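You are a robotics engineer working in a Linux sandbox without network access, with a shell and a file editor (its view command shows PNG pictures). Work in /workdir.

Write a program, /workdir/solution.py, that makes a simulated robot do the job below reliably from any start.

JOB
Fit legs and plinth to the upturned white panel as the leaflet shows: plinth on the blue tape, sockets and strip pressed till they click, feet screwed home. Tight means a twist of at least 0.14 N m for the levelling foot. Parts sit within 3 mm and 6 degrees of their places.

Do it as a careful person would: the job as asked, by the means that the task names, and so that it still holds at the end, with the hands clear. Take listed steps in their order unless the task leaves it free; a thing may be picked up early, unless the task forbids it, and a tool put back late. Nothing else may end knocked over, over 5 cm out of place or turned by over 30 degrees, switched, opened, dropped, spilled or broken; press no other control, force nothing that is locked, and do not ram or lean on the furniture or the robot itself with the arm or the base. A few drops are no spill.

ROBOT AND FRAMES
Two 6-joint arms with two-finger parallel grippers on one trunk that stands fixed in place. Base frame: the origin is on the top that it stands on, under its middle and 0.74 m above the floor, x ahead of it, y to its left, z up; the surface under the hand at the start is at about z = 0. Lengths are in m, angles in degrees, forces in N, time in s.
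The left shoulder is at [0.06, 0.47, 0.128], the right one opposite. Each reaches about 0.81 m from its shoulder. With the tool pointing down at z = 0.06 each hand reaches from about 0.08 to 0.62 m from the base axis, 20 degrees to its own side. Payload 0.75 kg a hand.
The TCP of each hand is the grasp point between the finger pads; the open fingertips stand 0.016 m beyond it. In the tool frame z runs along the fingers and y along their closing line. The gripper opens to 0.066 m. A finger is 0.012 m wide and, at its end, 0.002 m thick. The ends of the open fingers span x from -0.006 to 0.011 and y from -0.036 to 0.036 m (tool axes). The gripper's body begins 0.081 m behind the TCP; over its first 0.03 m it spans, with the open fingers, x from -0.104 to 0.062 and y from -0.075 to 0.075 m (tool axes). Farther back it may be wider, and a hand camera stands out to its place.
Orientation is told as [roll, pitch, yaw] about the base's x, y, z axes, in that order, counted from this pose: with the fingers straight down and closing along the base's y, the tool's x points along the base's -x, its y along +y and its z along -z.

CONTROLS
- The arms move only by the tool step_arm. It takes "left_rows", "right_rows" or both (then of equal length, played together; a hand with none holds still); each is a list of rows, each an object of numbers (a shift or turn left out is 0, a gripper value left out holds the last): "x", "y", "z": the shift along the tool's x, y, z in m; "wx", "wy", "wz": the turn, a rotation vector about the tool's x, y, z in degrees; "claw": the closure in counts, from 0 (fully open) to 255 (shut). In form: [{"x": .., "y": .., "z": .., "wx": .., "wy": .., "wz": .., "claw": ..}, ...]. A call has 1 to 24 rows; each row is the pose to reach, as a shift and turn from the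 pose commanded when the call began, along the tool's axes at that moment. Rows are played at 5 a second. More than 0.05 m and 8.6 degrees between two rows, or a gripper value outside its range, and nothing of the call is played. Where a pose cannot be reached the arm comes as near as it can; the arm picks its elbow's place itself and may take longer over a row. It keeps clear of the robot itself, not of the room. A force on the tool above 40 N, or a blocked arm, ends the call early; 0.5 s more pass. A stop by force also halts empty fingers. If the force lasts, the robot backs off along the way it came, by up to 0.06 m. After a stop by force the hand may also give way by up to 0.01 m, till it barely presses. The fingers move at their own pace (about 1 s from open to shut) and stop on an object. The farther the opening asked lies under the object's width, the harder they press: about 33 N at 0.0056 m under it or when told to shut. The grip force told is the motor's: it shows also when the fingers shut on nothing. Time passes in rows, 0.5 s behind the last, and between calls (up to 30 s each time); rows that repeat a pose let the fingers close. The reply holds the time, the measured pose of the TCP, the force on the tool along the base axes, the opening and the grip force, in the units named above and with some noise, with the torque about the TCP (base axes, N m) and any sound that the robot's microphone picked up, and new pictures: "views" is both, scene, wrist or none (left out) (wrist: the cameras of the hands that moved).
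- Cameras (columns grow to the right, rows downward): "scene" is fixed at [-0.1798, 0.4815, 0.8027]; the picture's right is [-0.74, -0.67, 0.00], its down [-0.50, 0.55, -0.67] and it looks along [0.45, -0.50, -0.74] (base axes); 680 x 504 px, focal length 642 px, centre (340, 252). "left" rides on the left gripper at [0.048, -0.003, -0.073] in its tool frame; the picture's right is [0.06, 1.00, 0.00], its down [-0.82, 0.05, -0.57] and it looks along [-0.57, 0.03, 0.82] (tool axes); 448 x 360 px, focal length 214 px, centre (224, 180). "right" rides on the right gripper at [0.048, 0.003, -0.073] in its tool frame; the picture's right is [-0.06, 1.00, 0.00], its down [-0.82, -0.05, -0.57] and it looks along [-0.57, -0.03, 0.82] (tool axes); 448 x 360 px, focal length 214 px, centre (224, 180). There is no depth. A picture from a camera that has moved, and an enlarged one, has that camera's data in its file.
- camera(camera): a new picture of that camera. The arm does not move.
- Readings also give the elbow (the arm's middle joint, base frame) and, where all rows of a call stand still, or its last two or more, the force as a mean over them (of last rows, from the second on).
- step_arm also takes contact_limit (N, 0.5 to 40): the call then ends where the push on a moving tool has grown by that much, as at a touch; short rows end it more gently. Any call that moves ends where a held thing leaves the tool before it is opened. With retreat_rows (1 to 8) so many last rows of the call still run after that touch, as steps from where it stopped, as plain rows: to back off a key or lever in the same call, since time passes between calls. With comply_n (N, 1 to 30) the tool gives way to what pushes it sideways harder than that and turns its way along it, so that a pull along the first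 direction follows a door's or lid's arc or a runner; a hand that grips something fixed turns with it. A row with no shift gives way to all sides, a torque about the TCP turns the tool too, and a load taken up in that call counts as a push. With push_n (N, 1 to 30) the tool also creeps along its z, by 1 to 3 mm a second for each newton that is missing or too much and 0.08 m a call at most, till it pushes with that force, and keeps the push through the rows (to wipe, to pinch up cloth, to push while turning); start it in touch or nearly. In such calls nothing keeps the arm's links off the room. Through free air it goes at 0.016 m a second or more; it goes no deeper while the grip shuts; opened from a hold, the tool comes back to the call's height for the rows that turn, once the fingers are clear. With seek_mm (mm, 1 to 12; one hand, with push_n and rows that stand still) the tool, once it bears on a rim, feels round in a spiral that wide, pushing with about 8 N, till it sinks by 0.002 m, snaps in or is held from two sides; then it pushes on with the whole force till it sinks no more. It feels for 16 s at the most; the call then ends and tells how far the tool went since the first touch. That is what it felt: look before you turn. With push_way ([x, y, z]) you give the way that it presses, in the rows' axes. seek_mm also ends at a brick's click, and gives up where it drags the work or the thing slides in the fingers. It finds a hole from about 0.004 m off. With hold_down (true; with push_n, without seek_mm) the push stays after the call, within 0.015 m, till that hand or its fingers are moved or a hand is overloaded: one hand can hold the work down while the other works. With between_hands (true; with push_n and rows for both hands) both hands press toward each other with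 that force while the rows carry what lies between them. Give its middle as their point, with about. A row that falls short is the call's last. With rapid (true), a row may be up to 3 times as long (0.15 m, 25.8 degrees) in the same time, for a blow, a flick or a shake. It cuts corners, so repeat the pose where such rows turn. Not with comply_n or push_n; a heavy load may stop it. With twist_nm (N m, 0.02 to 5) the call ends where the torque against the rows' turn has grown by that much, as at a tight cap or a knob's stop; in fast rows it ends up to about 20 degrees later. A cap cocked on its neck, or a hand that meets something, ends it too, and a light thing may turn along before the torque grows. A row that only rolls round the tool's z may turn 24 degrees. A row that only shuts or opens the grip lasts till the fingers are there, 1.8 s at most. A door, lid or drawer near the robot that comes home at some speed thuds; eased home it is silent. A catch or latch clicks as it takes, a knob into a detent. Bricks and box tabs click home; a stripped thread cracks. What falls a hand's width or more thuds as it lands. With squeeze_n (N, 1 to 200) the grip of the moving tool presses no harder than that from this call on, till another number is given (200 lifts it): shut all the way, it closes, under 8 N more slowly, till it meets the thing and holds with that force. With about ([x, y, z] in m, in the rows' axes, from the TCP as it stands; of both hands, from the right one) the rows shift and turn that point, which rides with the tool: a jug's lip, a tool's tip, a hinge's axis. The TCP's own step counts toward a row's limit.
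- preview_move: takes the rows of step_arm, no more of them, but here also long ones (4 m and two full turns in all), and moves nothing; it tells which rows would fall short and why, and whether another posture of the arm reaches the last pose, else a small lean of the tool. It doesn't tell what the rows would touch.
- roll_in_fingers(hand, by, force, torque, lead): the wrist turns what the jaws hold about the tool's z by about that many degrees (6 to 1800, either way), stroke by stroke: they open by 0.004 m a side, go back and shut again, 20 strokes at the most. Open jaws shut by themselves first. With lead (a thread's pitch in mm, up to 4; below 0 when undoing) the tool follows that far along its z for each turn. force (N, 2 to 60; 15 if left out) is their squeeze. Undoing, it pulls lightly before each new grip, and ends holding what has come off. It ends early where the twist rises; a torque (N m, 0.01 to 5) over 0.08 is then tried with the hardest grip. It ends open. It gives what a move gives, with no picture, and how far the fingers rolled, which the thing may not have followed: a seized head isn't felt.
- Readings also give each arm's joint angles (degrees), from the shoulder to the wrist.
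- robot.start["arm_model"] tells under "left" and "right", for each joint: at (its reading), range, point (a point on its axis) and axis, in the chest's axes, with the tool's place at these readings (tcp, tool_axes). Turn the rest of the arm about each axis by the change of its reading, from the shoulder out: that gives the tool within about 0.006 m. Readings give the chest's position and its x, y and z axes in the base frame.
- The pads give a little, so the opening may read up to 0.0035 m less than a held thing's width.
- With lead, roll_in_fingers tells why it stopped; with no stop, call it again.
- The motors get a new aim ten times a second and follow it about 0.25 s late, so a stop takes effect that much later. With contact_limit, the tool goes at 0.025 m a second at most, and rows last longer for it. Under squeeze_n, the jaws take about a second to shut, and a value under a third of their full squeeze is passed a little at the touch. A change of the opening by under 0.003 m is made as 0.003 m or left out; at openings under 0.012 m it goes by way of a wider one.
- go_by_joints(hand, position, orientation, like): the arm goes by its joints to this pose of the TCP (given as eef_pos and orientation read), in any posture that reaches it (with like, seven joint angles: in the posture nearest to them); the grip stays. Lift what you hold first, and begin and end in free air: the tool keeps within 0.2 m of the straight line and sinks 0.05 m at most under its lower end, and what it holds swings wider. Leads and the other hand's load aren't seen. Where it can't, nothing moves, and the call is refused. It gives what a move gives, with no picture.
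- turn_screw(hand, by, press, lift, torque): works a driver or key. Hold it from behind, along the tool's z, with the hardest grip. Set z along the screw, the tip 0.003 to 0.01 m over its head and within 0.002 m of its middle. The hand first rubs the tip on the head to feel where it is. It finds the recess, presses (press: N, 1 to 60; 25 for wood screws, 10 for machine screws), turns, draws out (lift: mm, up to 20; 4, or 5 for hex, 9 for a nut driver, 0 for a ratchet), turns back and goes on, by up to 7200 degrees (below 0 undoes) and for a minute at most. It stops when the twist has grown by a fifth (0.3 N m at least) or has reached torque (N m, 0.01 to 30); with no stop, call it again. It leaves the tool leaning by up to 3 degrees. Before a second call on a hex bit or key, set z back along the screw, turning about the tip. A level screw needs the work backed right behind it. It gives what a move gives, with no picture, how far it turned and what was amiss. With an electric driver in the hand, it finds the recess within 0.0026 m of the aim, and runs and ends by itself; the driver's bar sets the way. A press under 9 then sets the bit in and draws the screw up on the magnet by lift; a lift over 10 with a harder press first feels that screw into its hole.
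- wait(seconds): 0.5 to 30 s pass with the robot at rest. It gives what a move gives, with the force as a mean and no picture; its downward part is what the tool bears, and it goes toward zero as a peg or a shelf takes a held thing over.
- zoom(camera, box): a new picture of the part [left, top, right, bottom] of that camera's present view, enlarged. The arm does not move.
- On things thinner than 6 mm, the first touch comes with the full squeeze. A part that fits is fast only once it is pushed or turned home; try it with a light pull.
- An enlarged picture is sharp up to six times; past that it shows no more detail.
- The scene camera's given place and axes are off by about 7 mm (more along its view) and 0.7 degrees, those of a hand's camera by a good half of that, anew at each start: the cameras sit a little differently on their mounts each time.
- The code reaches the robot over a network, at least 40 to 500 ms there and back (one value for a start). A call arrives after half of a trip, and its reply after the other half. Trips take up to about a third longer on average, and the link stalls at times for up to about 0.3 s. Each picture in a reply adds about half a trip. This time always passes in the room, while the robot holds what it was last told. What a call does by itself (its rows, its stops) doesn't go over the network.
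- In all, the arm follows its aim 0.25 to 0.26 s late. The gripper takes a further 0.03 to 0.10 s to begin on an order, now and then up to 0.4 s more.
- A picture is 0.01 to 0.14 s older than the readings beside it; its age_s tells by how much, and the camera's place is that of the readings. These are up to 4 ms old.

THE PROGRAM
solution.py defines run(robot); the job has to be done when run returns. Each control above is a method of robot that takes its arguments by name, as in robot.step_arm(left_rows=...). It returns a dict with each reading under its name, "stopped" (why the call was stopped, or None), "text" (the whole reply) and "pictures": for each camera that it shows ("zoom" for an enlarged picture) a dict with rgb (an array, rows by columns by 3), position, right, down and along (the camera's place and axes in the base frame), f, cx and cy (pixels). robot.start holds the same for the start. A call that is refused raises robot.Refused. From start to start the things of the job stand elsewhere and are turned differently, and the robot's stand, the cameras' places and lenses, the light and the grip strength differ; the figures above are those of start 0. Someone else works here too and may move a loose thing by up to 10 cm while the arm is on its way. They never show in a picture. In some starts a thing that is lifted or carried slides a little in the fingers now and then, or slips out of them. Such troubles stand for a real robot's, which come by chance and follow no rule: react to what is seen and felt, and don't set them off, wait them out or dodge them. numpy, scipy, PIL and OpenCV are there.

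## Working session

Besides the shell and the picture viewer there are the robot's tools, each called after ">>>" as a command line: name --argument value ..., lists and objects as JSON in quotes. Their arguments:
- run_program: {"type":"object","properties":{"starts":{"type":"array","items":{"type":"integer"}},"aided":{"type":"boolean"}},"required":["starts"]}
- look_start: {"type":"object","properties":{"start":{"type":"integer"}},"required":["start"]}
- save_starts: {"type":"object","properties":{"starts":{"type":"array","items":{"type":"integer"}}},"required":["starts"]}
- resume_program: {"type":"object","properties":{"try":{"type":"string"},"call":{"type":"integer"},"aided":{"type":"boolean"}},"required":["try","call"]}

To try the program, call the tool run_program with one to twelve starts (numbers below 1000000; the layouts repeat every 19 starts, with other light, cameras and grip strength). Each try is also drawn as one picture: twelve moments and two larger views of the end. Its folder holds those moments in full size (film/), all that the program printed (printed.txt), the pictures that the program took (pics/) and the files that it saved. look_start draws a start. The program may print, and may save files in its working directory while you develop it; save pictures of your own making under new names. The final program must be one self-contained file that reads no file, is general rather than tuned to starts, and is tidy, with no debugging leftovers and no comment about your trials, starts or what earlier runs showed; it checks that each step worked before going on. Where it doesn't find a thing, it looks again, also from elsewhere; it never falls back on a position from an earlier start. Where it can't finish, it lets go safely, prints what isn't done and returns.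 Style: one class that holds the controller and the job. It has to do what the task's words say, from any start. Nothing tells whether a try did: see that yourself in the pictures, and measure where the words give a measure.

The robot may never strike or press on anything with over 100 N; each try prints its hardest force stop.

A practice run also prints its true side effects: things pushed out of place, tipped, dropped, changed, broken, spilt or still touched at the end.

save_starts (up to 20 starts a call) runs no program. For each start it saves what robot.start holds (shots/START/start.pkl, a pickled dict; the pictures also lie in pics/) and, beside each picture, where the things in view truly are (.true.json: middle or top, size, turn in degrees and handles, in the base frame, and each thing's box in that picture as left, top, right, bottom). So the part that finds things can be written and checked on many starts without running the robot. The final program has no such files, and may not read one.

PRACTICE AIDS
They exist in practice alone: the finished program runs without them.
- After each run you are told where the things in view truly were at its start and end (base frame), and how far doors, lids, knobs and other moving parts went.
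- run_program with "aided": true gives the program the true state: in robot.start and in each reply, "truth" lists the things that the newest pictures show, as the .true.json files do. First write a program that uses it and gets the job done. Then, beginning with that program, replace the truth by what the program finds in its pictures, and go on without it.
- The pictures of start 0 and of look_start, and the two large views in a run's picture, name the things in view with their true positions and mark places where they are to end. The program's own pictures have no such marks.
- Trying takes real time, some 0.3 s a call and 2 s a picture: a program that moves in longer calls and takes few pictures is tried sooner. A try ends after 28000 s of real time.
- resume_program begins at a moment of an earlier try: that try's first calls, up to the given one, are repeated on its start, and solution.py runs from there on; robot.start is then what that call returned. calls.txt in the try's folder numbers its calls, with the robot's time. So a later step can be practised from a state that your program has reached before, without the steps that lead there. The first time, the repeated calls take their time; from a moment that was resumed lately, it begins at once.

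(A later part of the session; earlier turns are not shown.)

```bash
cd /workdir && cat src/c_vis.py
```

```text
# ---------------------------------------------------------------- pictures

def develop(view, rgb):
    """Keeps a picture smoothed, once as it looks and once in linear light for its edges."""
    view.smooth, view.light = (cv2.GaussianBlur(image, (0, 0), 0.7)
                               for image in (np.uint8(rgb), np.float32(rgb / 255) ** 2.2))
    view.tones = None


def project(view, points):
    """Pixel positions and camera coordinates of points."""
    local = (points - view.T[:3, 3]) @ view.T[:3, :3]
    return local[..., :2] / np.maximum(local[..., 2:], 1e-3) * view.f + view.centre, local


def sample(image, pixels, outside=0):
    """Values of an image at the nearest pixels."""
    u, v = np.moveaxis(np.rint(pixels).astype(int), -1, 0)
    inside = (u >= 0) & (v >= 0) & (u < image.shape[1]) & (v < image.shape[0])
    return np.where(inside, image[v * inside, u * inside], outside)


def find_edges(view, shape, T, reach, others):
    """For each visible edge sample, the best picture edge within reach across it."""
    eye, R, E = view.T[:3, 3], T[:3, :3], shape.edges
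    sideways = unit(np.cross(E[:, 3:6], E[:, :3] - apply(inv(T), eye[None])))
    facing = (sideways * E[:, 6:9]).sum(1, keepdims=True)
    outline = np.abs(facing[:, 0]) > np.where(E[:, 10], 0.97, 0.707)
    own = E[:, :3] + E[:, 11:] * (np.where(outline[:, None], np.sign(facing) * sideways, E[:, 6:9])
                                  - np.sqrt(2) * E[:, 6:9])
    points = apply(T, own)
    pixels, local = project(view, points)
    tangents = project(view, points + MM * E[:, 3:6] @ R.T)[0] - pixels
    i = np.flatnonzero((local[:, 2] > 0.02) & (sample(view.clear, pixels) > 0)
                       & (outline | (E[:, 10] == 0) & (E[:, 11] < MM))
                       & (np.linalg.norm(tangents, axis=1) > 0.3 * MM * view.f / local[:, 2]))
    i = i[~hidden(shape, T, eye, apply(T, E[i, :3] + (E[i, 9:10] + 0.1 * MM) * E[i, 6:9]))]
    for other, where in others:
        i = i[~hidden(other, where, eye, points[i], 0.6 * MM)]
    if len(i) == 0:
        return None
    along = unit(tangents[i])
    across = along[:, ::-1] * [-1, 1]
    span = int(np.clip(np.ceil(reach * view.f / np.median(local[i, 2])), 2, 40))
    offsets = np.arange(-span - 1, span + 1.1, 0.5)
    profile = 0
    for slide in (-1.5, 0, 1.5):
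        at = ((pixels[i] + slide * along)[:, None] + offsets[:, None] * across[:, None])
        profile = profile + cv2.remap(view.light, at.astype(np.float32), None, cv2.INTER_LINEAR,
                                      borderMode=cv2.BORDER_REPLICATE) / 3
    slope, offsets = np.linalg.norm(profile[:, 2:] - profile[:, :-2], axis=2), offsets[1:-1]
    contrast = slope / (2.2 * profile[:, 1:-1].mean(2) + 0.025)
    peaks = (slope[:, 1:-1] >= slope[:, :-2]) & (slope[:, 1:-1] > slope[:, 2:])
    merit = peaks * np.sqrt(contrast[:, 1:-1]) * np.exp(-(offsets[1:-1] / span) ** 2)
    rows, k = np.arange(len(i)), merit.argmax(1) + 1
    before, peak, after = (slope[rows, k + d] for d in (-1, 0, 1))
    offset = offsets[k] + 0.25 * (before - after) / np.minimum(before - 2 * peak + after, -1e-9)
    weight = (merit.max(1) > 0) * np.clip((contrast[rows, k] - 0.02) / 0.08, 0, 1)
    return Record(view=view, points=own[i], across=across, weight=weight,
                  found=pixels[i] + np.clip(offset, -99, 99)[:, None] * across)


def fit(views, shape, prior, sigma, reaches, others=(), start=None):
    """Pose of a shape from its edges, looked for within shrinking reaches (mm).

    The result tells the pose, what the pictures alone say of it (info), how many samples
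    were in view, and the share of them that lie on an edge (support).
    """
    T = prior if start is None else start
    stiffness = np.diag(1 / sigma ** 2) if np.ndim(sigma) == 1 else np.linalg.inv(sigma)
    for reach in reaches:
        matches = [m for m in (find_edges(v, shape, T, reach * MM, others) for v in views) if m]
        for _ in range(3):
            info, pull, hits, seen = np.zeros((6, 6)), np.zeros(6), 0.0, 0
            for m in matches:
                pixels, local = project(m.view, apply(T, m.points))
                miss = ((m.found - pixels) * m.across).sum(1)
                zoom = m.view.f / local[:, 2]
                lever = np.c_[m.across, -(m.across * local[:, :2]).sum(1) / local[:, 2]]
                lever = lever * zoom[:, None] @ (m.view.T[:3, :3].T @ T[:3, :3])
                J = np.c_[lever, np.cross(m.points, lever)]
                scale = np.maximum(0.6, 0.3 * reach * MM * zoom)
                weight = 0.3 * m.weight / (scale * (1 + (miss / scale) ** 2)) ** 2
                info += J.T @ (J * weight[:, None])
                pull += J.T @ (weight * miss)
                hits += m.weight @ np.exp(-(miss / np.maximum(1.0, 0.8 * MM * zoom)) ** 2)
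                seen += len(miss)
            T = bump(T, np.linalg.solve(info + stiffness, pull - stiffness @ diff(prior, T)))
    return Record(T=T, info=info, seen=seen, support=hits / max(seen, 1))


def best_fit(views, shape, prior, covariance, reaches, others=(), tries=8):
    """The best of several fits that begin at scattered poses, since one may cling to a wrong edge."""
    steps = np.random.default_rng(0).multivariate_normal(np.zeros(6), covariance, tries // 2)
    starts = [prior] + [bump(prior, sign * step) for step in steps for sign in (1, -1)]
    fits = [fit(views, shape, prior, covariance, reaches, others, start) for start in starts]
    return max(fits, key=lambda found: found.support * found.seen ** 0.2)


def colours(rgb):
    """Warmth, greenness and brightness of pixels."""
    r, g, b = np.moveaxis(np.log(rgb + 12.0), -1, 0)
    return np.stack([r - b, g - (r + b) / 2, rgb.mean(-1)], -1)


def colour_scale(views):
    """A camera's colours of the blue table and of the wood, which stand in for a grey card."""
    pixels = colours(np.vstack([view.smooth[view.clear > 0][::7] for view in views]))
    pixels = pixels[(pixels[:, 2] > 50) & (np.abs(pixels[:, 1]) < 0.2)]
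    cold, warm = np.percentile(pixels[:, 0], (12, 90))
    return (np.median(pixels[pixels[:, 0] < 0.75 * cold + 0.25 * warm], axis=0),
            np.median(pixels[pixels[:, 0] > 0.25 * cold + 0.75 * warm], axis=0))


def tone_map(view, tone):
    """+1 where the picture has that tone, -1 where it has not, 0 where it cannot tell."""
    if not view.tones:
        table, wood = view.arm.colours
        warm, green, level = np.moveaxis(colours(view.smooth) - (table + wood) * [0.5, 0.5, 0], -1, 0)
        gain = (wood[0] - table[0]) / 2
        warm, green, level = warm / gain, green / gain + 0.1, level / wood[2]
        leafy = (green > 0.14) & (level > 0.25) & (warm > -0.4) & (warm < 2 * green)
        plain = (np.abs(warm) < 0.55) & ~leafy
        view.tones = dict(
            black=plain & (level < 0.58) | (level < 0.25), grey=plain & (level > 0.6), green=leafy,
            white=plain & (level > 0.85), red=(warm > 1.1) & (green < -0.5),
            wood=(warm > 0.55) & (warm < 1.9) & (green > -0.15) & ~leafy, table=warm < -0.55)
    return (2 * view.tones[tone].astype(np.int8) - 1) * view.clear.astype(np.int8)


def finger_mask(view):
    """1 where the picture shows the room, 0 on the fingers and at its border."""
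    height, width = view.smooth.shape[:2]
    clear = np.pad(np.ones((height - 6, width - 6), np.uint8), 3)
    in_tool = Record(T=view.arm.mount, f=view.f, centre=view.centre)
    for block in finger_blocks(view.width):
        outline = cv2.convexHull(np.rint(project(in_tool, block)[0]).astype(np.int32))
        cv2.fillConvexPoly(clear, outline, 0)
        cv2.polylines(clear, [outline], True, 0, int(view.f / 40) + 2)
    clear[int(view.centre[1] + 0.5 * view.f):] = 0
    return clear


def whiteness(view, poses):
    """For each pose of the panel, how well the picture is white within its rim and not beyond."""
    white = tone_map(view, "white")
    return np.concatenate([sample(white, project(view, apply(some, RIM))[0]) @ RIM_WHITE
                           for some in np.array_split(poses, 16)])


def planar_steps(reach, step, turns):
    """Shifts on a square grid, each with each turn about the vertical (degrees)."""
    shifts = np.arange(-reach, reach + step / 2, step)
    x, y, turn = np.array(list(product(shifts, shifts, turns))).T
    return pose(np.c_[x, y, 0 * x], rot(2, turn * DEG))


# ---------------------------------------------------------------- searching

CELL, LAYER, GOOD_FIT = 3 * MM, 4 * MM, 0.68
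TONES = ("edge", "black", "grey", "red", "green", "wood", "white", "table")


def edge_map(view):
    slopes = [cv2.Sobel(view.smooth, cv2.CV_32F, dx, 1 - dx) / 8 for dx in (0, 1)]
    contrast = np.sqrt((slopes[0] ** 2 + slopes[1] ** 2).sum(2)) / (view.smooth.mean(2) + 40)
    size = 2 * int(0.5 * CELL * view.f / view.T[2, 3]) + 1
    strength = cv2.dilate(np.clip((contrast - 0.03) / 0.07, 0, 1), np.ones((size, size)))
    return (2 * strength - 1) * view.clear


def gather(views):
    """How far the pictures agree on each tone, from -100 to 100, for every cell of the room over the table."""
    xs, ys = np.arange(0.04, 0.62, CELL), np.arange(-0.58, 0.56, CELL)
    cells = np.stack(np.meshgrid(xs, ys, indexing="ij"), -1)
    votes = np.zeros((32, len(xs), len(ys), len(TONES) + 1), np.float32)
    for view in views:
        maps = np.dstack([edge_map(view)] + [tone_map(view, tone) for tone in TONES[1:]]
                         + [view.clear]).astype(np.float32)
        local = project(view, np.dstack([cells, np.full(cells.shape[:2], 0.05)]))[1]
        weight = np.exp(-(local ** 2).sum(2) / 0.3 ** 2) * (local[..., 2] > 0.04)
        weight = weight[..., None].astype(np.float32)
        lens = np.array([[view.f, 0, view.centre[0]], [0, view.f, view.centre[1]], [0, 0, 1]])
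        for k, layer in enumerate(votes):
            plane = np.array([[0, CELL, xs[0]], [CELL, 0, ys[0]], [0, 0, k * LAYER], [0, 0, 1]])
            layer += weight * cv2.warpPerspective(maps, lens @ inv(view.T)[:3] @ plane, (len(ys), len(xs)),
                                                  flags=cv2.WARP_INVERSE_MAP | cv2.INTER_NEAREST)
    votes[..., :-1] /= votes[..., -1:] + 0.15
    return Record(cells=cells, seen=votes[0, ..., -1].copy(),
                  votes={tone: np.int8(100 * votes[..., i]) for i, tone in enumerate(TONES)})


def patches(grid, mask, least):
    """Convex outlines of the patches of a mask that cover at least that area, largest first."""
    mask = cv2.morphologyEx(mask.astype(np.uint8), cv2.MORPH_OPEN, np.ones((3, 3)))
    count, labels = cv2.connectedComponents(mask)
    found = sorted((grid.cells[labels == k] for k in range(1, count)), key=len, reverse=True)
    return [cells[ConvexHull(cells).vertices] for cells in found if len(cells) * CELL ** 2 > least]


def find_furniture(grid, panel):
    """The trays, and the leaflet that leans back behind the panel, as blocks of the room."""
    blocks = []
    for outline in patches(grid, grid.votes["wood"][5] > -20 * (grid.seen > 0.3), 0.02):
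        corners = cv2.boxPoints(cv2.minAreaRect(np.float32(outline / MM)))
        blocks.append(np.array([(x, y, z) for x, y in corners for z in (0, TRAY_TOP / MM)]))
    beside = np.isinf(top_height(PANEL, panel, grid.cells, 15 * MM))
    for outline in patches(grid, (grid.votes["white"][1] > 10) & beside, 0.02)[:1]:
        sides = np.roll(outline, -1, axis=0) - outline
        along = unit(sides[sides[:, 1].argmin()])
        axes = np.array([(-along[1], along[0], 0), (-along[0], -along[1], 0), UP])
        depth, width = (outline @ axes[:2, :2].T / MM).T
        blocks.append(np.array([(depth.min() + back, y, z) for y in (width.min(), width.max())
                                for back, z in ((0, 0), (135, 290), (200, 290), (200, 0))]) @ axes)
    return [make_part(solid([block], step=999), np.eye(4)) for block in blocks]


def top_points(shape, R, count=40):
    """About so many points of the shape's upper side, when it is turned by R."""
    corners = shape.corners @ R.T
    spots = np.random.default_rng(0).uniform(corners.min(0), corners.max(0), (4 * count, 3))
    spots[:, 2] = top_height(shape, pose(R=R), spots[:, :2], -0.8 * MM)
    return spots[np.isfinite(spots[:, 2])][:count]


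def tone_points(kind, T):
    """Points of a part by the tone that they have: its own on its upper side, black on its dark spots."""
    points = top_points(kind, T[:3, :3]) + T[:3, 3]
    if kind.dark is None or T[2, 2] < 0.7:
        return [(kind.tone, points)]
    dark = apply(T, kind.dark * MM)
    return [(kind.tone, points[np.linalg.norm(points[:, None] - dark, axis=2).min(1) > 9 * MM]), ("black", dark)]


def turns_alike(kind, rest):
    """How many turns about the vertical leave a resting part looking the same."""
    return sum(np.allclose(rest[2, :3] @ S[:3, :3], rest[2, :3], atol=0.02) for S in kind.symmetries)


def propose(grid, kind, free, floor):
    """Likely resting poses of a kind of part over the free cells, the best first.

    floor is the height of what a part would lie on at each cell.
    """
    pad, (nx, ny) = int(kind.radius / CELL) + 2, grid.cells.shape[:2]
    maps = {tone: np.pad(grid.votes[tone], ((0, 0), (pad, pad), (pad, pad)))
            for tone in (kind.tone, "black", "edge")}
    proposals = []
    for rest, height in product(kind.rests, (0, 0.02)):
        edges = kind.edges[kind.edges[:, 10] == 0]
        probes = apply(rest, edges[:, :3] + (edges[:, 9:10] + 0.5 * MM) * edges[:, 6:9])
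        edges = apply(rest, edges[~hidden(kind, rest, 0.25 * UP, probes), :3])
        toned = tone_points(kind, rest)
        cues = [(tone, points[:25], 0.5 / len(toned)) for tone, points in toned]
        cues.append(("edge", edges[::len(edges) // 45 + 1], 1.0))
        yaws = np.arange(0, 2 * np.pi / turns_alike(kind, rest), min(12 * DEG, 5 * MM / kind.radius))
        poses = pose(height * UP, rot(2, yaws))
        scores = np.zeros((len(poses), nx, ny), np.int16)
        for score, T in zip(scores, poses):
            for tone, points, share in cues:
                total, votes = np.zeros_like(score), maps[tone]
                for i, j, k in np.rint(apply(T, points) / [CELL, CELL, LAYER]).astype(int):
                    total += votes[min(max(k, 0), len(votes) - 1), pad + i:pad + i + nx, pad + j:pad + j + ny]
                score += np.int16(10 * share * total / len(points))
        showing = floor + 8 * MM < height + apply(rest, kind.corners)[:, 2].max()
        best = (scores.max(0) / 1000 - 0.25 * (np.abs(floor - height) > 0.01)) * (free & showing)
        for i, j in np.argwhere((best == cv2.dilate(best, np.ones((9, 9)))) & (best > 0)):
            proposals.append((best[i, j], pose(np.r_[grid.cells[i, j], 0])
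                              @ poses[scores[:, i, j].argmax()] @ rest))
    return [T for _, T in sorted(proposals, key=lambda proposal: -proposal[0])]


def coverage(views, kind, T):
    """How well the part has its tones in the pictures, from -1 to 1."""
    shares = []
    for tone, points in tone_points(kind, T):
        votes = np.concatenate([sample(tone_map(view, tone), project(view, points)[0])
                                * ~hidden(kind, T, view.T[:3, 3], points, -1.5 * MM) for view in views])
        shares.append(votes.sum() / (np.abs(votes).sum() + 0.1 * len(points)))
    return min(shares)


def resting_spread(kind, T, shift, tilt):
    """Covariance of the pose of a lying part, uncertain by shift (mm) along the top and by tilt (degrees)."""
    axes = np.kron(np.eye(2), T[:3, :3])
    sigma = spread((shift, shift, 2.5), (tilt, tilt, min(10, 1.5 * shift * MM / kind.radius / DEG)))
    return axes.T @ np.diag(sigma ** 2) @ axes


def centre_of(kind, T):
    return apply(T, kind.middle[None])[..., 0, :]


def examine(views, kind, T, others=(), reaches=(4, 3, 2, 1.2), tries=0, tilt=0.4):
    """Fits a guessed resting pose to the nearest pictures that show it, and rates it."""
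    centre = centre_of(kind, T)
    views = [view for view in views if len(views) == 1
             or sample(view.clear, project(view, apply(T, kind.corners))[0]).mean() > 0.4]
    views = sorted(views, key=lambda view: np.linalg.norm(view.T[:3, 3] - centre))[:5]
    if not views:
        return make_part(kind, T)
    found = best_fit(views, kind, T, resting_spread(kind, T, reaches[0], tilt), reaches, others, tries)
    merit = found.support * min(1, found.seen / 40) + 0.3 * min(0, coverage(views, kind, found.T) - 0.5)
    return make_part(kind, found.T, merit + 0.08 * (found.T[2, 2] > 0.95))


def best_part(parts):
    return max(parts, key=lambda part: part.merit, default=None)


def polish(views, part, others):
    """Tries a found part turned end for end and slid along its length.

    One that fits badly is also tried on its other sides, if it is long, and lying aslant.
    """
    kind, long = part.kind, part.kind.radius > 0.05
    if long and part.merit < GOOD_FIT:
        spot = upright(pose(centre_of(kind, part.T) * [1, 1, 0], part.T[:3, :3]))
        part = best_part([part] + [examine(views, kind, spot @ pose((0, aside * MM, height)) @ rest, others)
                                   for aside, height, rest in product(range(-8, 9, 4), (0, TRAY_TOP), kind.rests)])
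    centre = pose(apply(part.T, kind.middle[None] * UP)[0])
    turns = (0, np.pi) if turns_alike(kind, part.T) == 1 else (0,)
    slides = np.linspace(-0.2, 0.2, 11) * kind.radius if long else (0,)
    best = best_part(examine(views, kind, centre @ pose(R=rot(2, turn)) @ inv(centre) @ part.T @ pose((slide, 0, 0)),
                             others) for turn, slide in product(turns, slides))
    best = examine(views, kind, best.T, others, tries=8)
    if best.merit < GOOD_FIT:
        aslant = examine(views, kind, best.T, others, (6, 4, 3, 2, 1.2), 16, tilt=10)
        return aslant if aslant.merit > best.merit + 0.08 else best
    return best


def overlap(first, second):
    """Whether two parts would fill the same room."""
    for a, b in ((first, second), (second, first)):
        points = apply(inv(b.T) @ a.T, a.kind.edges[::3, :3] * 0.8 + a.kind.middle * 0.2)
        low, high = b.kind.corners.min(0), b.kind.corners.max(0)
        if ((points > low) & (points < high)).all(1).mean() > 0.08:
            return True
    return False
```

```bash
cd /workdir && cat src/d_arm.py src/d_hand.py tmp/dl.py tmp/ed.py tmp/v.py tmp/t5.py
```

```text
# ---------------------------------------------------------------- arms

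JOINTS = [0, 1, 3, 4, 5, 6]
FLIP = np.diag([-1.0, 1.0, -1.0])
FLANGE = rot(1, np.pi / 2)
STIFFNESS = np.array([43, 250, 227, 10, 37, 13])


def make_arm(start, name):
    """Link lengths of an arm from its given model; the left arm's joints are mirrored."""
    model = start["arm_model"][name]
    points, at = np.array(model["point"]), np.radians(model["at"])
    mirror, upper = model["axis"][0][2], points[3] - points[1]
    return Record(
        name=name, side=np.sign(points[1, 1]), signs=np.array([mirror, 1, 1, mirror, 1, mirror]),
        shoulder=points[1] + start["chest position"][2] * UP, upper=np.linalg.norm(upper),
        bend=np.arctan2(upper @ rot(2, mirror * at[0])[:, 0], upper[2]) - at[1],
        fore=np.linalg.norm(points[5] - points[3]), hand=np.linalg.norm(model["tcp"] - points[5]),
        limits=np.radians(model["range"])[JOINTS], offset=np.zeros(6), base=np.eye(4),
        errors=np.zeros(18), lead=np.zeros((2, 6)), aim=None, load=None, grasp=None)


def forward(arm, q):
    """Tool poses for joint angles."""
    q = np.moveaxis(np.asarray(q), -1, 0)
    waist = rot(2, q[0])
    forearm = waist @ rot(1, q[1] + q[2] - np.pi / 2)
    R = forearm @ rot(0, q[3]) @ rot(1, q[4]) @ rot(0, q[5]) @ FLANGE
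    return pose(arm.shoulder + arm.upper * (waist @ rot(1, q[1] + arm.bend))[..., 2]
                + arm.fore * forearm[..., 0] + arm.hand * R[..., 2], R)


def inverse(arm, T):
    """Joint angles, elbow up, for tool poses; NaN where they are out of reach."""
    wrist = T[..., :3, 3] - arm.hand * T[..., :3, 2] - arm.shoulder
    reach = np.linalg.norm(wrist, axis=-1)
    cosine = (reach ** 2 - arm.upper ** 2 - arm.fore ** 2) / (2 * arm.upper * arm.fore)
    elbow = np.arccos(np.where(np.abs(cosine) <= 1, cosine, np.nan))
    q1, q3 = np.arctan2(wrist[..., 1], wrist[..., 0]), elbow + arm.bend
    q2 = (np.arccos(wrist[..., 2] / reach) - arm.bend
          - np.arctan2(arm.fore * np.sin(elbow), arm.upper + arm.fore * np.cos(elbow)))
    forearm = rot(2, q1) @ rot(1, q2 + q3 - np.pi / 2)
    W = np.swapaxes(forearm, -1, -2) @ T[..., :3, :3] @ FLANGE.T
    return np.stack([q1, q2, q3, np.arctan2(W[..., 1, 0], -W[..., 2, 0]),
                     np.arccos(np.clip(W[..., 0, 0], -1, 1)),
                     np.arctan2(W[..., 0, 1], W[..., 0, 2])], -1)


def tool_at(arm, q):
    """Where the tool truly is at these joint readings."""
    return arm.base @ forward(arm, q + arm.offset)


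def joints_for(arm, T):
    """The joint readings at which the tool is truly at T."""
    return inverse(arm, inv(arm.base) @ T) - arm.offset


def jacobian(arm, q):
    """Tool shift and turn, in base axes, for each radian of each joint."""
    T, nudged = forward(arm, q), forward(arm, q + 1e-5 * np.eye(6))
    turns = Rotation.from_matrix(nudged[:, :3, :3] @ T[:3, :3].T).as_rotvec()
    return np.c_[nudged[:, :3, 3] - T[:3, 3], turns].T / 1e-5


def friction(arm, q):
    """How far each joint hangs past its aim, and the half width of its dead band."""
    out = np.linalg.norm(forward(arm, q)[..., :2, 3] - arm.shoulder[:2], axis=-1)[..., None]
    sag = np.array([0, 0, 0.3, 0, 0.03, 0]) + out * [0, 2.8, 0, 0, 0, 0]
    band = np.array([0.18, 0.45, 0.4, 0.2, 0.33, 0.1]) + out * [0, 1.4, 0, 0, 0, 0]
    return sag * DEG, band * DEG


def tool_pose(position, yaw=0.0, pitch=0.0, roll=0.0):
    """A downward tool whose camera looks toward yaw, leaned forward and sideways (degrees)."""
    return pose(position, rot(2, yaw * DEG) @ rot(1, -pitch * DEG) @ rot(0, roll * DEG) @ FLIP)


def rest_pose(arm):
    return tool_pose((0.26, 0.47 * arm.side, 0.27))


SURVEY = [(0.17, 0.30, 0.27, 0, 0, 0), (0.35, 0.30, 0.27, 0, 0, 0), (0.34, 0.42, 0.28, -90, 0, 0),
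          (0.33, 0.27, 0.28, -90, 0, 0), (0.30, 0.08, 0.24, -90, 0, 0), (0.28, 0.04, 0.22, 0, 0, 0),
          (0.29, 0.06, 0.16, -40, 20, 0), (0.30, 0.02, 0.17, 20, -10, -25), (0.36, 0.08, 0.17, 90, 0, 0),
          (0.34, 0.06, 0.17, 180, 0, 20), (0.24, 0.20, 0.24, 170, 0, 0), (0.33, 0.26, 0.28, 90, 0, 0),
          (0.34, 0.39, 0.30, 90, 0, 0)]


# ---------------------------------------------------------------- grasps and clearance

FULL_OPENING = 66 * MM
PLAY, LIFT = 12 * MM, 30 * MM
DETOUR_COST, PATIENCE = 5, 12
PINCH = np.array([3.3, 0, 9]) * MM
MAP_LOW, MAP_CELL, MAP_SHAPE = np.array([-0.3, -0.9]), 2 * MM, (600, 900)
MARGINS = (1.2, 6, 12, 22)


def skin(block, step):
    """Points on a convex block's surface, about step apart."""
    hull, points = ConvexHull(block), []
    for corners in hull.points[hull.simplices]:
        n = int(np.ptp(corners, axis=0).max() / step) + 1
        points += [np.array([i, j, n - i - j]) @ corners / n for i in range(n + 1) for j in range(n + 1 - i)]
    points = np.array(points)
    return np.vstack([block, points[np.unique(np.rint(points / step), axis=0, return_index=True)[1]]])


def hand_points():
    """The shut hand's surface in tool axes, and which way each point goes as it opens."""
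    tip = np.vstack([box((-1.7, 8.3), (0, 1.5), (16,)), box((-9.5, 12.5), (2, 10), (-4,))])
    fingers = np.vstack([skin(tip * MM, 5 * MM)] + [skin(block, 14 * MM) for block in finger_blocks(0)[1::2]])
    body = [box((-22, 22), (-40, 40), (-78, -56)), box((-24, 24), (-78, 78), (-95, -72)),
            box((40, 66), (-22, 22), (-110, -75)), box((-113, -24), (-30, 30), (-135, -105))]
    body = np.vstack([skin(block * MM, 18 * MM) for block in body])
    return (np.vstack([fingers, fingers * [1, -1, 1], body]),
            np.repeat([0.5, -0.5, 0], [len(fingers), len(fingers), len(body)])[:, None] * [0, 1, 0])


HAND, HAND_SLIDE = hand_points()


def add_grasps(kind, holds, pinch=PINCH):
    """Tool poses in the part's frame, all round each hold: (pinch point, closing axis, width, cost)."""
    grasps = []
    for point, axis, width, cost in holds:
        for side, angle in product((1, -1), np.arange(0, 360, 7.5)):
            closing = side * unit(np.array(axis, float))
            across = np.array([1.0, 0, 0]) if axis[2] else np.cross(closing, -UP)
            R = np.c_[across, closing, np.cross(across, closing)] @ rot(1, angle * DEG)
            T = pose(np.array(point) * MM, R) @ pose(-pinch)
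            points = apply(T, HAND + HAND_SLIDE * (width + 8) * MM)
            if all((points @ P[:, :3].T + P[:, 3]).max(1).min() > 1.5 * MM for P in kind.planes):
                grasps.append((T, width * MM, cost))
    kind.grasps, kind.widths, kind.grasp_costs = (np.array(column) for column in zip(*grasps))
    kind.skin = skin(kind.corners, 12 * MM)


X, Y = (1, 0, 0), (0, 1, 0)
add_grasps(SOCKET, [((0, 0, 18), X, 36, 0), ((0, 0, 18), Y, 36, 0.5)])
add_grasps(LEG, [((0, 0, z), axis, 24, cost) for axis in (X, Y) for z, cost in ((60, 0), (38, 1.5), (15, 1))])
add_grasps(COLLAR, [((0, 0, 11), X, 36, 0)])
add_grasps(FOOT, [((0, 0, 11), rot(2, yaw * DEG)[0], 42, 0) for yaw in range(0, 180, 30)], 9 * MM * UP)
add_grasps(PLINTH, [((0, 0, 26), Y, 16, 0)] + [((x, 0, 72), Y, 16, 6) for x in (-62, 62)])
add_grasps(GRILLE, [((0, 0, 36), Y, 17, 0), ((0, 0, 9), Y, 17, 2)])
add_grasps(STRIP, [((0, 0, 9), Y, 21, 0)])


def height_maps(things):
    """The room's height over each cell, grown by each of the margins."""
    heights = np.zeros(MAP_SHAPE, np.float32)
    for thing in things:
        corners = (apply(thing.T, thing.kind.corners)[:, :2] - MAP_LOW) / MAP_CELL
        low, high = np.clip([corners.min(0), corners.max(0) + 2], 0, MAP_SHAPE).astype(int)
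        patch = np.s_[low[0]:high[0], low[1]:high[1]]
        spots = np.moveaxis(np.mgrid[patch], 0, -1) * MAP_CELL + MAP_LOW
        heights[patch] = np.maximum(heights[patch], top_height(thing.kind, thing.T, spots))
    sizes = [2 * int(np.ceil(margin * MM / MAP_CELL)) + 1 for margin in MARGINS]
    return np.array([cv2.dilate(heights, cv2.getStructuringElement(cv2.MORPH_ELLIPSE, (size, size)))
                     + margin * MM for size, margin in zip(sizes, MARGINS)])


def headroom(heights, points):
    """How far points lie above a height map."""
    i, j = np.moveaxis(np.rint((points[..., :2] - MAP_LOW) / MAP_CELL).astype(int), -1, 0)
    return points[..., 2] - heights[i.clip(0, MAP_SHAPE[0] - 1), j.clip(0, MAP_SHAPE[1] - 1)]


def strain(arm, q, margin=4):
    """A cost for postures near a limit or near full stretch; inf within the margin (degrees) of them."""
    room = np.minimum(q - arm.limits[:, 0], arm.limits[:, 1] - q).min(-1) / DEG
    bent = (q[..., 2] - arm.bend) / DEG
    cost = (0.3 * (q[..., 5] / np.pi) ** 2 + 0.3 * (q[..., 3] / (45 * DEG)) ** 2
            + np.maximum(0, 1 - room / 15) + 2 * np.maximum(0, 1 - bent / 35) ** 2)
    return np.where((room > margin) & (bent > 3 * margin), cost, np.inf)


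def grasp_costs(arm, kind, poses, lift, maps):
    """How awkward each grasp is on a part at each pose, from which it has to rise by lift."""
    tools = poses[:, None] @ kind.grasps
    lean = np.arccos(np.clip(-tools[..., 2, 2], -1, 1)) / DEG
    costs = np.full(lean.shape, np.inf)
    i, j = np.nonzero(lean < 56)
    tools = tools[i, j]
    cost = (lean[i, j] / 22) ** 2 + (tools[:, 2, 1] / 0.3) ** 2 + np.max(
        [strain(arm, joints_for(arm, T)) for T in (tools, lifted(tools, lift), backed(tools, 40 * MM))], 0)
    for k in np.array_split(np.flatnonzero(np.isfinite(cost)), len(i) // 2000 + 1):
        points = apply(tools[k], HAND + HAND_SLIDE * (kind.widths[j[k]] + PLAY)[:, None, None])
        upper = points[:, HAND[:, 2] < -20 * MM]
        blocked = (headroom(maps[0], points).min(1) < 0) | (headroom(maps[1], upper).min(1) < 0)
        tight = (1.0 * (headroom(maps[2], upper).min(1) < 0) + 0.4 * (headroom(maps[3], upper).min(1) < 0)
                 + 0.7 * (headroom(maps[1], points).min(1) < -6 * MM))
        costs[i[k], j[k]] = np.where(blocked, np.inf, cost[k] + tight)
    return costs + kind.grasp_costs / 2
exec(open('/workdir/tmp/lib.py').read())
exec(open('/workdir/src/x_dev.py').read())
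def load(run,keep=None):
    log,views=loads(open(f'/workdir/runs/{run}/log.pkl','rb').read())
    pm=picmap(run)
    for v in views:
        if keep is None or keep(v.n):
            if not hasattr(v,'rgb'): v.rgb=loadpic(pm[v.n])['rgb']
            develop(v,v.rgb); v.clear=finger_mask(v)
    return log,[v for v in views if keep is None or keep(v.n)]
def state(run,n=None):
    f=sorted(glob.glob(f'/workdir/runs/{run}/state_*.pkl'))[-1] if n is None else f'/workdir/runs/{run}/state_{n:04d}.pkl'
    A=Assembler.__new__(Assembler); A.__dict__.update(loads(open(f,'rb').read())); A.note=lambda *a,**k:None; return A
def shown(v,scale=1,gamma=1,r=None):
    items=getattr(v,'items',None)
    if items is None: items=[(k,T) for k,T,s in v.state[1]]+([(PANEL,v.state[0])] if v.state[0] is not None else [])
    im=draw(v,items,scale,gamma,r or int(8+3*scale)); cv2.putText(im,str(v.n),(4,16),0,0.6,(255,255,0),2); return im
def picmap(run):
    cams=[int(l.split()[0]) for l in open(f'/workdir/runs/{run}/calls.txt') if l.strip().endswith('camera')]
    pics=[f for f in sorted(glob.glob(f'/workdir/runs/{run}/pics/*.png'),key=lambda f:int(os.path.basename(f).split('_')[0])) if not os.path.basename(f).startswith('000')]
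    return dict(zip(cams[-len(pics):],pics))
def reviewed(A,run,n,width):
    f=picmap(run)[n]; arm=A.arms['left' if 'left' in os.path.basename(f) else 'right']; arm.width=width; p=loadpic(f)
    v=A.make_view(arm,p); v.rgb=p['rgb']; v.n=n; return v
def sub(f,a,b):
    f='/workdir/src/'+f
    s=open(f).read(); assert s.count(a)==1,(f,a,s.count(a)); open(f,'w').write(s.replace(a,b))
exec(open('tmp/dl.py').read())
run=sys.argv[1]; ns=[int(a) for a in sys.argv[3:]]; sc=float(sys.argv[2]); log,vs=load(run,lambda n:n in ns)
tile([shown(v,sc,0.7) for v in vs],min(len(vs),2 if sc>1.2 else 3))
exec(open('tmp/dl.py').read())
A=state('023_start17',132); arm=A.arms['right']
A.follow=lambda arm,path,opening: print(len(path),np.array([tool_at(arm,q)[:3,3] for q in path])[::2]*1000)
A.travel(arm,lifted(A.panel@SOCKETS[3].place,0.022)@arm.grasp,above=0.05)
```

```bash
cd /workdir && for r in 024_start0 024_start10; do echo == $r; grep -n "MOVE plinth" runs/$r/notes.txt | head -1; awk '/MOVE plinth/{f=1} f' runs/$r/notes.txt | grep -v "tighten\|turned" | cut -c1-260 | head -70; done
```

```text
== 024_start0
368:[582 0s] MOVE plinth cost=2.18 arm=right at=[ 301.9 -360.4   22.2] to=[184.1  11.   18. ] stop=False
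[582 0s] MOVE plinth cost=2.18 arm=right at=[ 301.9 -360.4   22.2] to=[184.1  11.   18. ] stop=False
[586 0s] pick look merit=0.85 moved=[-0.2  0.4 -0.  -0.1  0.  -0. ]
[590 1198s] gripped width=15.6 miss=[ 1.  -0.3  0.8  0.1  0.1  0. ]
[591 1200s] SETBACK why=most recent call last):
  File "solution.py", line 1659, in fill_one
    self.advance(slots)
    ~~~~~~~~~~~~^^^^^^^
  File "solution.py", line 1636, in advance
    self.install(move)
    ~~~~~~~~~~~~^^^^^^
  File "solution.py", line 1598, in install
    self.travel(arm, vantage @ arm.grasp, above=max(0.02, 0.05 + slot.depth + 0.012 - slot.rise))
    ~~~~~~~~~~~^^^^^^^^^^^^^^^^^^^^^^^^^^^^^^^^^^^^^^^^^^^^^^^^^^^^^^^^^^^^^^^^^^^^^^^^^^^^^^^^^^
  File "solution.py", line 1053, in travel
    raise RuntimeError("the %s arm has no clear way" % arm.name)
RuntimeError: the right arm has no clear way

[591 1200s] checkpoint
[595 0s] grasp firm=0.93 n=48 d=[-0.2  0.2 -0.1  0.1 -0.  -0. ] slid=0.94 e=[-0.5  0.1 -0.   0.3 -0.3  0. ]
[645 1332s] track support=0.75 n=3436 off=[-0.1  0.5  0.1 -0.  -0.  -0.1]
[645 1332s] parts n=17 p=plinth 0.79 strip 0.73 grille 0.81
[645 1332s] checkpoint
[645 1332s] MOVE plinth cost=2.45 arm=right at=[ 301.  -360.1   22.1] to=[184.5  11.2  18. ] stop=False
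[648 0s] pick look merit=0.83 moved=[-0.9  0.2 -0.3 -0.1  0.  -0.1]
[651 1378s] gripped width=15.6 miss=[ 0.4  0.1 -0.1  0.2  0.  -0.2]
[652 1380s] SETBACK why=most recent call last):
  File "solution.py", line 1659, in fill_one
    self.advance(slots)
    ~~~~~~~~~~~~^^^^^^^
  File "solution.py", line 1636, in advance
    self.install(move)
    ~~~~~~~~~~~~^^^^^^
  File "solution.py", line 1598, in install
    self.travel(arm, vantage @ arm.grasp, above=max(0.02, 0.05 + slot.depth + 0.012 - slot.rise))
    ~~~~~~~~~~~^^^^^^^^^^^^^^^^^^^^^^^^^^^^^^^^^^^^^^^^^^^^^^^^^^^^^^^^^^^^^^^^^^^^^^^^^^^^^^^^^^
  File "solution.py", line 1053, in travel
    raise RuntimeError("the %s arm has no clear way" % arm.name)
RuntimeError: the right arm has no clear way

[652 1380s] checkpoint
[656 0s] grasp firm=0.91 n=40 d=[-0.2 -0.3 -0.  -0.  -0.   0.2] slid=0.97 e=[-1.  -0.3 -0.2 -0.   0.2  0.2]
[715 1526s] track support=0.75 n=3522 off=[-0.  -0.1  0.1 -0.1 -0.   0. ]
[715 1526s] parts n=16 p=strip 0.74 grille 0.83
[759 1661s] track support=0.76 n=3237 off=[-0.   0.   0.1 -0.  -0.  -0.1]
[759 1661s] parts n=16 p=strip 0.73 grille 0.79
[759 1661s] checkpoint
[759 1661s] SETBACK why=Traceback (most recent call last):
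  File "solution.py", line 1659, in fill_one
    self.advance(slots)
    ~~~~~~~~~~~~^^^^^^^
  File "solution.py", line 1632, in advance
    raise RuntimeError("no %s can be reached" % slots[0].kind.name)
RuntimeError: no plinth can be reached

[759 1661s] checkpoint
[804 1793s] track support=0.76 n=3352 off=[ 0.   0.   0.1 -0.   0.   0.1]
[804 1793s] parts n=16 p=strip 0.76 grille 0.82
[848 1928s] track support=0.75 n=3361 off=[-0.  -0.   0.1 -0.  -0.1  0. ]
[848 1928s] parts n=16 p=strip 0.75 grille 0.79
[848 1928s] checkpoint
[848 1928s] SETBACK why=Traceback (most recent call last):
  File "solution.py", line 1659, in fill_one
    self.advance(slots)
    ~~~~~~~~~~~~^^^^^^^
  File "solution.py", line 1632, in advance
    raise RuntimeError("no %s can be reached" % slots[0].kind.name)
RuntimeError: no plinth can be reached

[848 1928s] checkpoint
[894 2068s] track support=0.75 n=3414 off=[ 0.1  0.1  0.1 -0.   0.  -0. ]
== 024_start10
348:[552 0s] MOVE plinth cost=2.24 arm=right at=[ 299.1 -359.2   22.2] to=[181.8  27.9  18. ] stop=False
[552 0s] MOVE plinth cost=2.24 arm=right at=[ 299.1 -359.2   22.2] to=[181.8  27.9  18. ] stop=False
[555 0s] pick look merit=0.83 moved=[-1.2 -0.2 -0.3 -0.   0.  -0. ]
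[559 987s] gripped width=15.6 miss=[-0.5  0.2 -0.5 -0.3 -0.2  0.1]
[560 990s] SETBACK why=most recent call last):
  File "solution.py", line 1659, in fill_one
    self.advance(slots)
    ~~~~~~~~~~~~^^^^^^^
  File "solution.py", line 1636, in advance
    self.install(move)
    ~~~~~~~~~~~~^^^^^^
  File "solution.py", line 1598, in install
    self.travel(arm, vantage @ arm.grasp, above=max(0.02, 0.05 + slot.depth + 0.012 - slot.rise))
    ~~~~~~~~~~~^^^^^^^^^^^^^^^^^^^^^^^^^^^^^^^^^^^^^^^^^^^^^^^^^^^^^^^^^^^^^^^^^^^^^^^^^^^^^^^^^^
  File "solution.py", line 1053, in travel
    raise RuntimeError("the %s arm has no clear way" % arm.name)
RuntimeError: the right arm has no clear way

[560 990s] checkpoint
[564 0s] grasp firm=0.73 n=39 d=[-0.  -0.1  0.   0.1 -0.  -0.1] slid=0.73 e=[ 0.2 -0.1  0.2  0.2  0.6 -0.2]
[614 1106s] track support=0.78 n=3329 off=[ 0.   0.2  0.  -0.   0.  -0.1]
[614 1106s] parts n=17 p=plinth 0.81 strip 0.87 grille 0.89
[614 1106s] checkpoint
[614 1106s] MOVE plinth cost=2.63 arm=right at=[ 300.5 -358.3   21.8] to=[182.  28.  18.] stop=False
[617 0s] pick look merit=0.83 moved=[-0.9 -0.3  0.1 -0.   0.1 -0.1]
[621 1152s] gripped width=15.6 miss=[ 1.2  0.4 -0.2  0.1  0.1  0. ]
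[622 1154s] SETBACK why=most recent call last):
  File "solution.py", line 1659, in fill_one
    self.advance(slots)
    ~~~~~~~~~~~~^^^^^^^
  File "solution.py", line 1636, in advance
    self.install(move)
    ~~~~~~~~~~~~^^^^^^
  File "solution.py", line 1598, in install
    self.travel(arm, vantage @ arm.grasp, above=max(0.02, 0.05 + slot.depth + 0.012 - slot.rise))
    ~~~~~~~~~~~^^^^^^^^^^^^^^^^^^^^^^^^^^^^^^^^^^^^^^^^^^^^^^^^^^^^^^^^^^^^^^^^^^^^^^^^^^^^^^^^^^
  File "solution.py", line 1053, in travel
    raise RuntimeError("the %s arm has no clear way" % arm.name)
RuntimeError: the right arm has no clear way

[622 1154s] checkpoint
[626 0s] grasp firm=0.92 n=36 d=[-0.2 -0.6 -0.1 -0.1 -0.  -0.1] slid=0.94 e=[-0.6 -0.5 -0.4 -0.1 -0.2 -0.1]
[685 1282s] track support=0.78 n=3434 off=[-0.1  0.1  0.1 -0.   0.   0.1]
[685 1282s] parts n=17 p=plinth 0.71 strip 0.88 grille 0.90
[685 1282s] checkpoint
[685 1282s] SETBACK why=Traceback (most recent call last):
  File "solution.py", line 1659, in fill_one
    self.advance(slots)
    ~~~~~~~~~~~~^^^^^^^
  File "solution.py", line 1632, in advance
    raise RuntimeError("no %s can be reached" % slots[0].kind.name)
RuntimeError: no plinth can be reached

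[685 1282s] checkpoint
[731 1406s] track support=0.79 n=3269 off=[ 0.1 -0.1  0.   0.  -0.   0. ]
[731 1406s] parts n=17 p=plinth 0.86 strip 0.86 grille 0.88
[731 1406s] checkpoint
[731 1406s] SETBACK why=Traceback (most recent call last):
  File "solution.py", line 1659, in fill_one
    self.advance(slots)
    ~~~~~~~~~~~~^^^^^^^
  File "solution.py", line 1632, in advance
    raise RuntimeError("no %s can be reached" % slots[0].kind.name)
RuntimeError: no plinth can be reached

[731 1406s] checkpoint
[776 1525s] track support=0.79 n=3355 off=[ 0.1  0.   0.1 -0.  -0.   0.1]
[776 1525s] parts n=17 p=plinth 0.86 strip 0.87 grille 0.87
[776 1525s] checkpoint
[776 1525s] SETBACK why=Traceback (most recent call last):
  File "solution.py", line 1659, in fill_one
```

```bash
cd /workdir && for r in runs/024_start*; do echo == $r; grep -h "review\|true " $r/notes.txt | tail -8 | cut -c1-200; done
```

```text
== runs/024_start0
== runs/024_start1
[691 1251s] review plinth support=0.76 n=810 off=[-0.6  0.2 -1.2 -0.5 -0.  -0.3]
[691 1251s] review strip support=0.71 n=1533 off=[-0.5  0.5  0.3 -0.3 -0.  -0.2]
[691 1251s] review grille support=0.72 n=720 off=[-1.   1.3 -0.8  0.5 -0.1 -0.4]
[691 1251s] review collar support=0.74 n=502 off=[ 0.1  0.3 -0.2  0.6  1.2  0.1]
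[691 1251s] review collar support=0.8 n=304 off=[ 0.5 -0.3  0.1  0.9 -1.   0.4]
[691 1251s] true notched green plinth rel=[  -0.6 -106.    53. ]
[691 1251s] true vent grille rel=[  -1.7 -110.    74. ]
== runs/024_start10
== runs/024_start17
[687 1327s] true vent grille rel=[  -0.9 -108.2   74. ]
[747 1470s] review plinth support=0.63 n=1160 off=[-0.9 -0.1 -0.1 -0.3 -0.  -0.2]
[747 1470s] review strip support=0.62 n=1587 off=[-0.7 -0.4  0.2  0.6  0.1 -0.4]
[747 1470s] review grille support=0.46 n=574 off=[-0.4 -0.1  2.2 -0.3 -0.2 -0.2]
[747 1470s] review collar support=0.71 n=562 off=[-0.4  0.1  0.3  0.6  0.7 -1.1]
[747 1470s] review collar support=0.74 n=440 off=[-0.7 -0.6 -0.6  0.7 -0.6 -0.4]
[747 1470s] true notched green plinth rel=[   0.1 -106.1   53. ]
[747 1470s] true vent grille rel=[   0.2 -109.1   74. ]
== runs/024_start3
[816 1637s] review plinth support=0.6 n=1219 off=[-0.4 -0.2  0.  -0.2  0.   0.2]
[816 1637s] review strip support=0.66 n=1515 off=[-0.5  0.   0.6  0.4  0.1  0.2]
[816 1637s] review grille support=0.58 n=514 off=[-1.2 -0.   1.9 -0.7  0.2 -0.1]
[816 1637s] review collar support=0.74 n=673 off=[-0.3 -0.4  0.2  0.   0.5 -0.8]
[816 1637s] review collar support=0.76 n=530 off=[-0.6  0.   0.1  0.1  0.2  0.1]
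[816 1637s] true notched green plinth rel=[  -0.1 -105.6   53. ]
[816 1637s] true vent grille rel=[  -0.5 -109.6   74. ]
[816 1637s] true plinth sealing strip rel=[  -0.5 -109.6   98. ]
== runs/024_start5
[735 1364s] review plinth support=0.64 n=1289 off=[-1.   0.2  0.1 -0.1 -0.   0.4]
[735 1364s] review strip support=0.7 n=1569 off=[-0.9  0.2  0.5  0.1  0.1  0.5]
[735 1364s] review grille support=0.65 n=878 off=[ 0.4  1.4  3.6 -0.6 -0.1  0.6]
[735 1364s] review collar support=0.78 n=634 off=[-0.  -1.   0.1  0.5 -0.4 -0.4]
[735 1364s] review collar support=0.76 n=510 off=[-0.6  0.1 -0.  -0.2  0.5 -0.2]
[735 1364s] true notched green plinth rel=[  -1.1 -106.1   53. ]
[735 1364s] true vent grille rel=[   0.  -110.1   74. ]
[735 1364s] true plinth sealing strip rel=[  -1.  -110.1   98. ]
== runs/024_start6
[687 1548s] true vent grille rel=[   1.9 -111.2   74. ]
[746 1705s] review plinth support=0.64 n=1035 off=[ 0.3  1.1 -0.4  1.1  0.  -0. ]
[746 1705s] review strip support=0.61 n=1528 off=[-0.2 -0.5  0.1 -0.3  0.1 -0.2]
[746 1705s] review grille support=0.66 n=569 off=[ 0.2  0.5 -0.3  0.2  0.4 -0.1]
[746 1705s] review collar support=0.78 n=675 off=[ 0.1 -0.8  0.2 -0.  -0.1  0.2]
[746 1705s] review collar support=0.77 n=458 off=[ 0.4 -0.9 -0.3  0.1  0.5  0.3]
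[746 1705s] true notched green plinth rel=[   0.1 -107.1   53. ]
[746 1705s] true vent grille rel=[  -0.1 -110.1   74. ]
== runs/024_start7
[887 1816s] review plinth support=0.62 n=1218 off=[ 0.7 -0.9  0.3 -0.1  0.   0.5]
[887 1816s] review grille support=0.6 n=509 off=[ 0.7 -0.8  1.2  0.2  0.4  0.7]
[887 1816s] review collar support=0.73 n=654 off=[ 0.8 -0.6  0.3  0.6 -1.2  0.3]
[887 1816s] review collar support=0.73 n=557 off=[-0.2 -0.   0.1  0.  -0.1  2.6]
[887 1816s] review strip support=0.59 n=1893 off=[ 0.6 -1.   0.8  0.3  0.1  0.6]
[887 1816s] true notched green plinth rel=[  -0.4 -107.2   53. ]
[887 1816s] true vent grille rel=[  -0.3 -110.2   74. ]
== runs/024_start8
[800 1552s] true vent grille rel=[   1.1 -110.    74. ]
[853 1677s] review plinth support=0.62 n=1137 off=[ 0.5 -0.7  0.  -0.1  0.   0. ]
[853 1677s] review strip support=0.68 n=1584 off=[ 0.7 -0.7  0.3  0.1  0.   0. ]
[853 1677s] review grille support=0.61 n=578 off=[ 0.9 -0.4  0.4 -0.4  0.3 -0. ]
[853 1677s] review collar support=0.72 n=571 off=[ 0.5 -0.8  0.  -0.  -0.6  1.4]
[853 1677s] review collar support=0.69 n=656 off=[ 0.7 -0.8 -0.   0.7 -0.3 -0.1]
[853 1677s] true notched green plinth rel=[   0.1 -106.    53. ]
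[853 1677s] true vent grille rel=[   0.1 -110.    74. ]
== runs/024_start9
[724 1440s] review plinth support=0.64 n=1183 off=[-0.4 -0.9  0.  -0.3 -0.  -0. ]
[724 1440s] review strip support=0.7 n=1621 off=[-0.2 -0.8  0.3  0.2 -0.1  0.1]
[724 1440s] review grille support=0.63 n=729 off=[ 0.1 -1.   1.5 -0.9  0.3  0.2]
[724 1440s] review collar support=0.76 n=592 off=[-0.6 -1.  -0.1  0.1  0.7 -0.3]
[724 1440s] review collar support=0.75 n=478 off=[-0.7 -1.  -0.2  0.4 -0.5 -0.2]
[724 1440s] true notched green plinth rel=[  -0.8 -106.5   53. ]
[724 1440s] true vent grille rel=[  -0.5 -110.5   74. ]
[724 1440s] true plinth sealing strip rel=[  -1.5 -110.5   98. ]
```

```bash
cd /workdir && export OMP_NUM_THREADS=1 OPENBLAS_NUM_THREADS=1 && cat tmp/lib.py | head -60; ls runs/024_start0 | head -60; sed -n 650,680p runs/024_start0/calls.txt
```

```text
import sys,pickle,glob,json,time,os
from PIL import Image
open('/workdir/tmp/all.py','w').write(''.join(open(f).read() for f in sorted(glob.glob('/workdir/src/[a-f]_*.py')))); exec(compile(open('/workdir/tmp/all.py').read(),'/workdir/tmp/all.py','exec'))
np.set_printoptions(precision=2,suppress=True,linewidth=180)
def campose(p): return pose(p['position'],Rotation.from_matrix(np.c_[p['right'],p['down'],p['along']]).as_matrix())
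def mkview(p,T=None):
    v=Record(T=campose(p) if T is None else T,f=p['f'],centre=np.array([p['cx'],p['cy']])-0.5,rgb=p['rgb'],smooth=cv2.GaussianBlur(p['rgb'].astype(np.float32),(0,0),0.7),clear=np.pad(np.ones((p['rgb'].shape[0]-6,p['rgb'].shape[1]-6),np.uint8),3)); develop(v,p['rgb']); return v
def loadpic(path):
    p=json.load(open(path[:-4]+'.json')); p['rgb']=np.array(Image.open(path).convert('RGB')); return p
def toolpose(r,h): return pose(r[h+'_eef_pos'],Rotation.from_euler('xyz',r[h+'_orientation'],degrees=True).as_matrix()@np.diag([-1.,1,-1]))
def draw(v,items,scale=2,gamma=1.0,r=12):
    im=cv2.resize((255*(getattr(v,'rgb',v.smooth)/255.)**gamma).astype(np.uint8),None,fx=scale,fy=scale,interpolation=cv2.INTER_CUBIC)
    for k,(shape,T) in enumerate(items):
        m=find_edges(v,shape,T,0.001,[it for j,it in enumerate(items) if j!=k])
        if m is None: continue
        for q in project(v,apply(T,m.points))[0]:
            cv2.circle(im,tuple(((q+0.5)*scale*16-8).astype(int)),r,(0,255,0),-1,cv2.LINE_AA,4)
    return im
def tile(ims,cols,out='tmp/a.png'):
    ims=list(ims)
    while len(ims)%cols: ims.append(0*ims[0])
    Image.fromarray(np.vstack([np.hstack(ims[i:i+cols]) for i in range(0,len(ims),cols)])).save(out)

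def survey(k,run='013'):
    st,sc,log=pickle.load(open(f'runs/{run}_start{k}/log.pkl','rb')); A=Assembler(Record(start=st)); views=[]
    for h,r,c in log: A.read(r); views.append(A.make_view(A.arms[h],c['pictures'][h]))
    truth={}
    for t in [t for x in [st,sc]+[c for h,r,c in log] for t in (x.get('truth') or [])]:
        if 'centre' in t: truth[(t['name'],tuple(np.round(t['centre'],2)))]=t
    return A,views,list(truth.values())
calls.txt
film
film.png
log.pkl
notes.txt
pics
printed.txt
solution.py
state_0084.pkl
state_0103.pkl
state_0125.pkl
state_0147.pkl
state_0171.pkl
state_0190.pkl
state_0207.pkl
state_0224.pkl
state_0241.pkl
state_0298.pkl
state_0314.pkl
state_0333.pkl
state_0352.pkl
state_0400.pkl
state_0418.pkl
state_0461.pkl
state_0477.pkl
state_0525.pkl
state_0542.pkl
state_0582.pkl
state_0591.pkl
state_0645.pkl
state_0652.pkl
state_0759.pkl
state_0848.pkl
state_0937.pkl
state_1027.pkl
650 1376.5 s step_arm
651 1377.9 s step_arm
652 1380.3 s step_arm
653 1381.5 s go_by_joints
654 1382.5 s go_by_joints
655 1385.3 s step_arm
656 1385.6 s camera
657 1388.5 s step_arm
658 1389.8 s step_arm
659 1391.3 s step_arm
660 1392.8 s step_arm
661 1394.2 s step_arm
662 1395.6 s step_arm
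663 1397.0 s step_arm
664 1398.4 s step_arm
665 1399.8 s step_arm
666 1402.5 s step_arm
667 1404.0 s step_arm
668 1406.2 s step_arm
669 1411.8 s step_arm
670 1416.4 s step_arm
671 1419.5 s step_arm
672 1419.8 s camera
673 1422.6 s step_arm
674 1422.9 s camera
675 1427.6 s step_arm
676 1427.8 s camera
677 1430.5 s step_arm
678 1430.8 s camera
679 1433.5 s step_arm
680 1433.8 s camera
```

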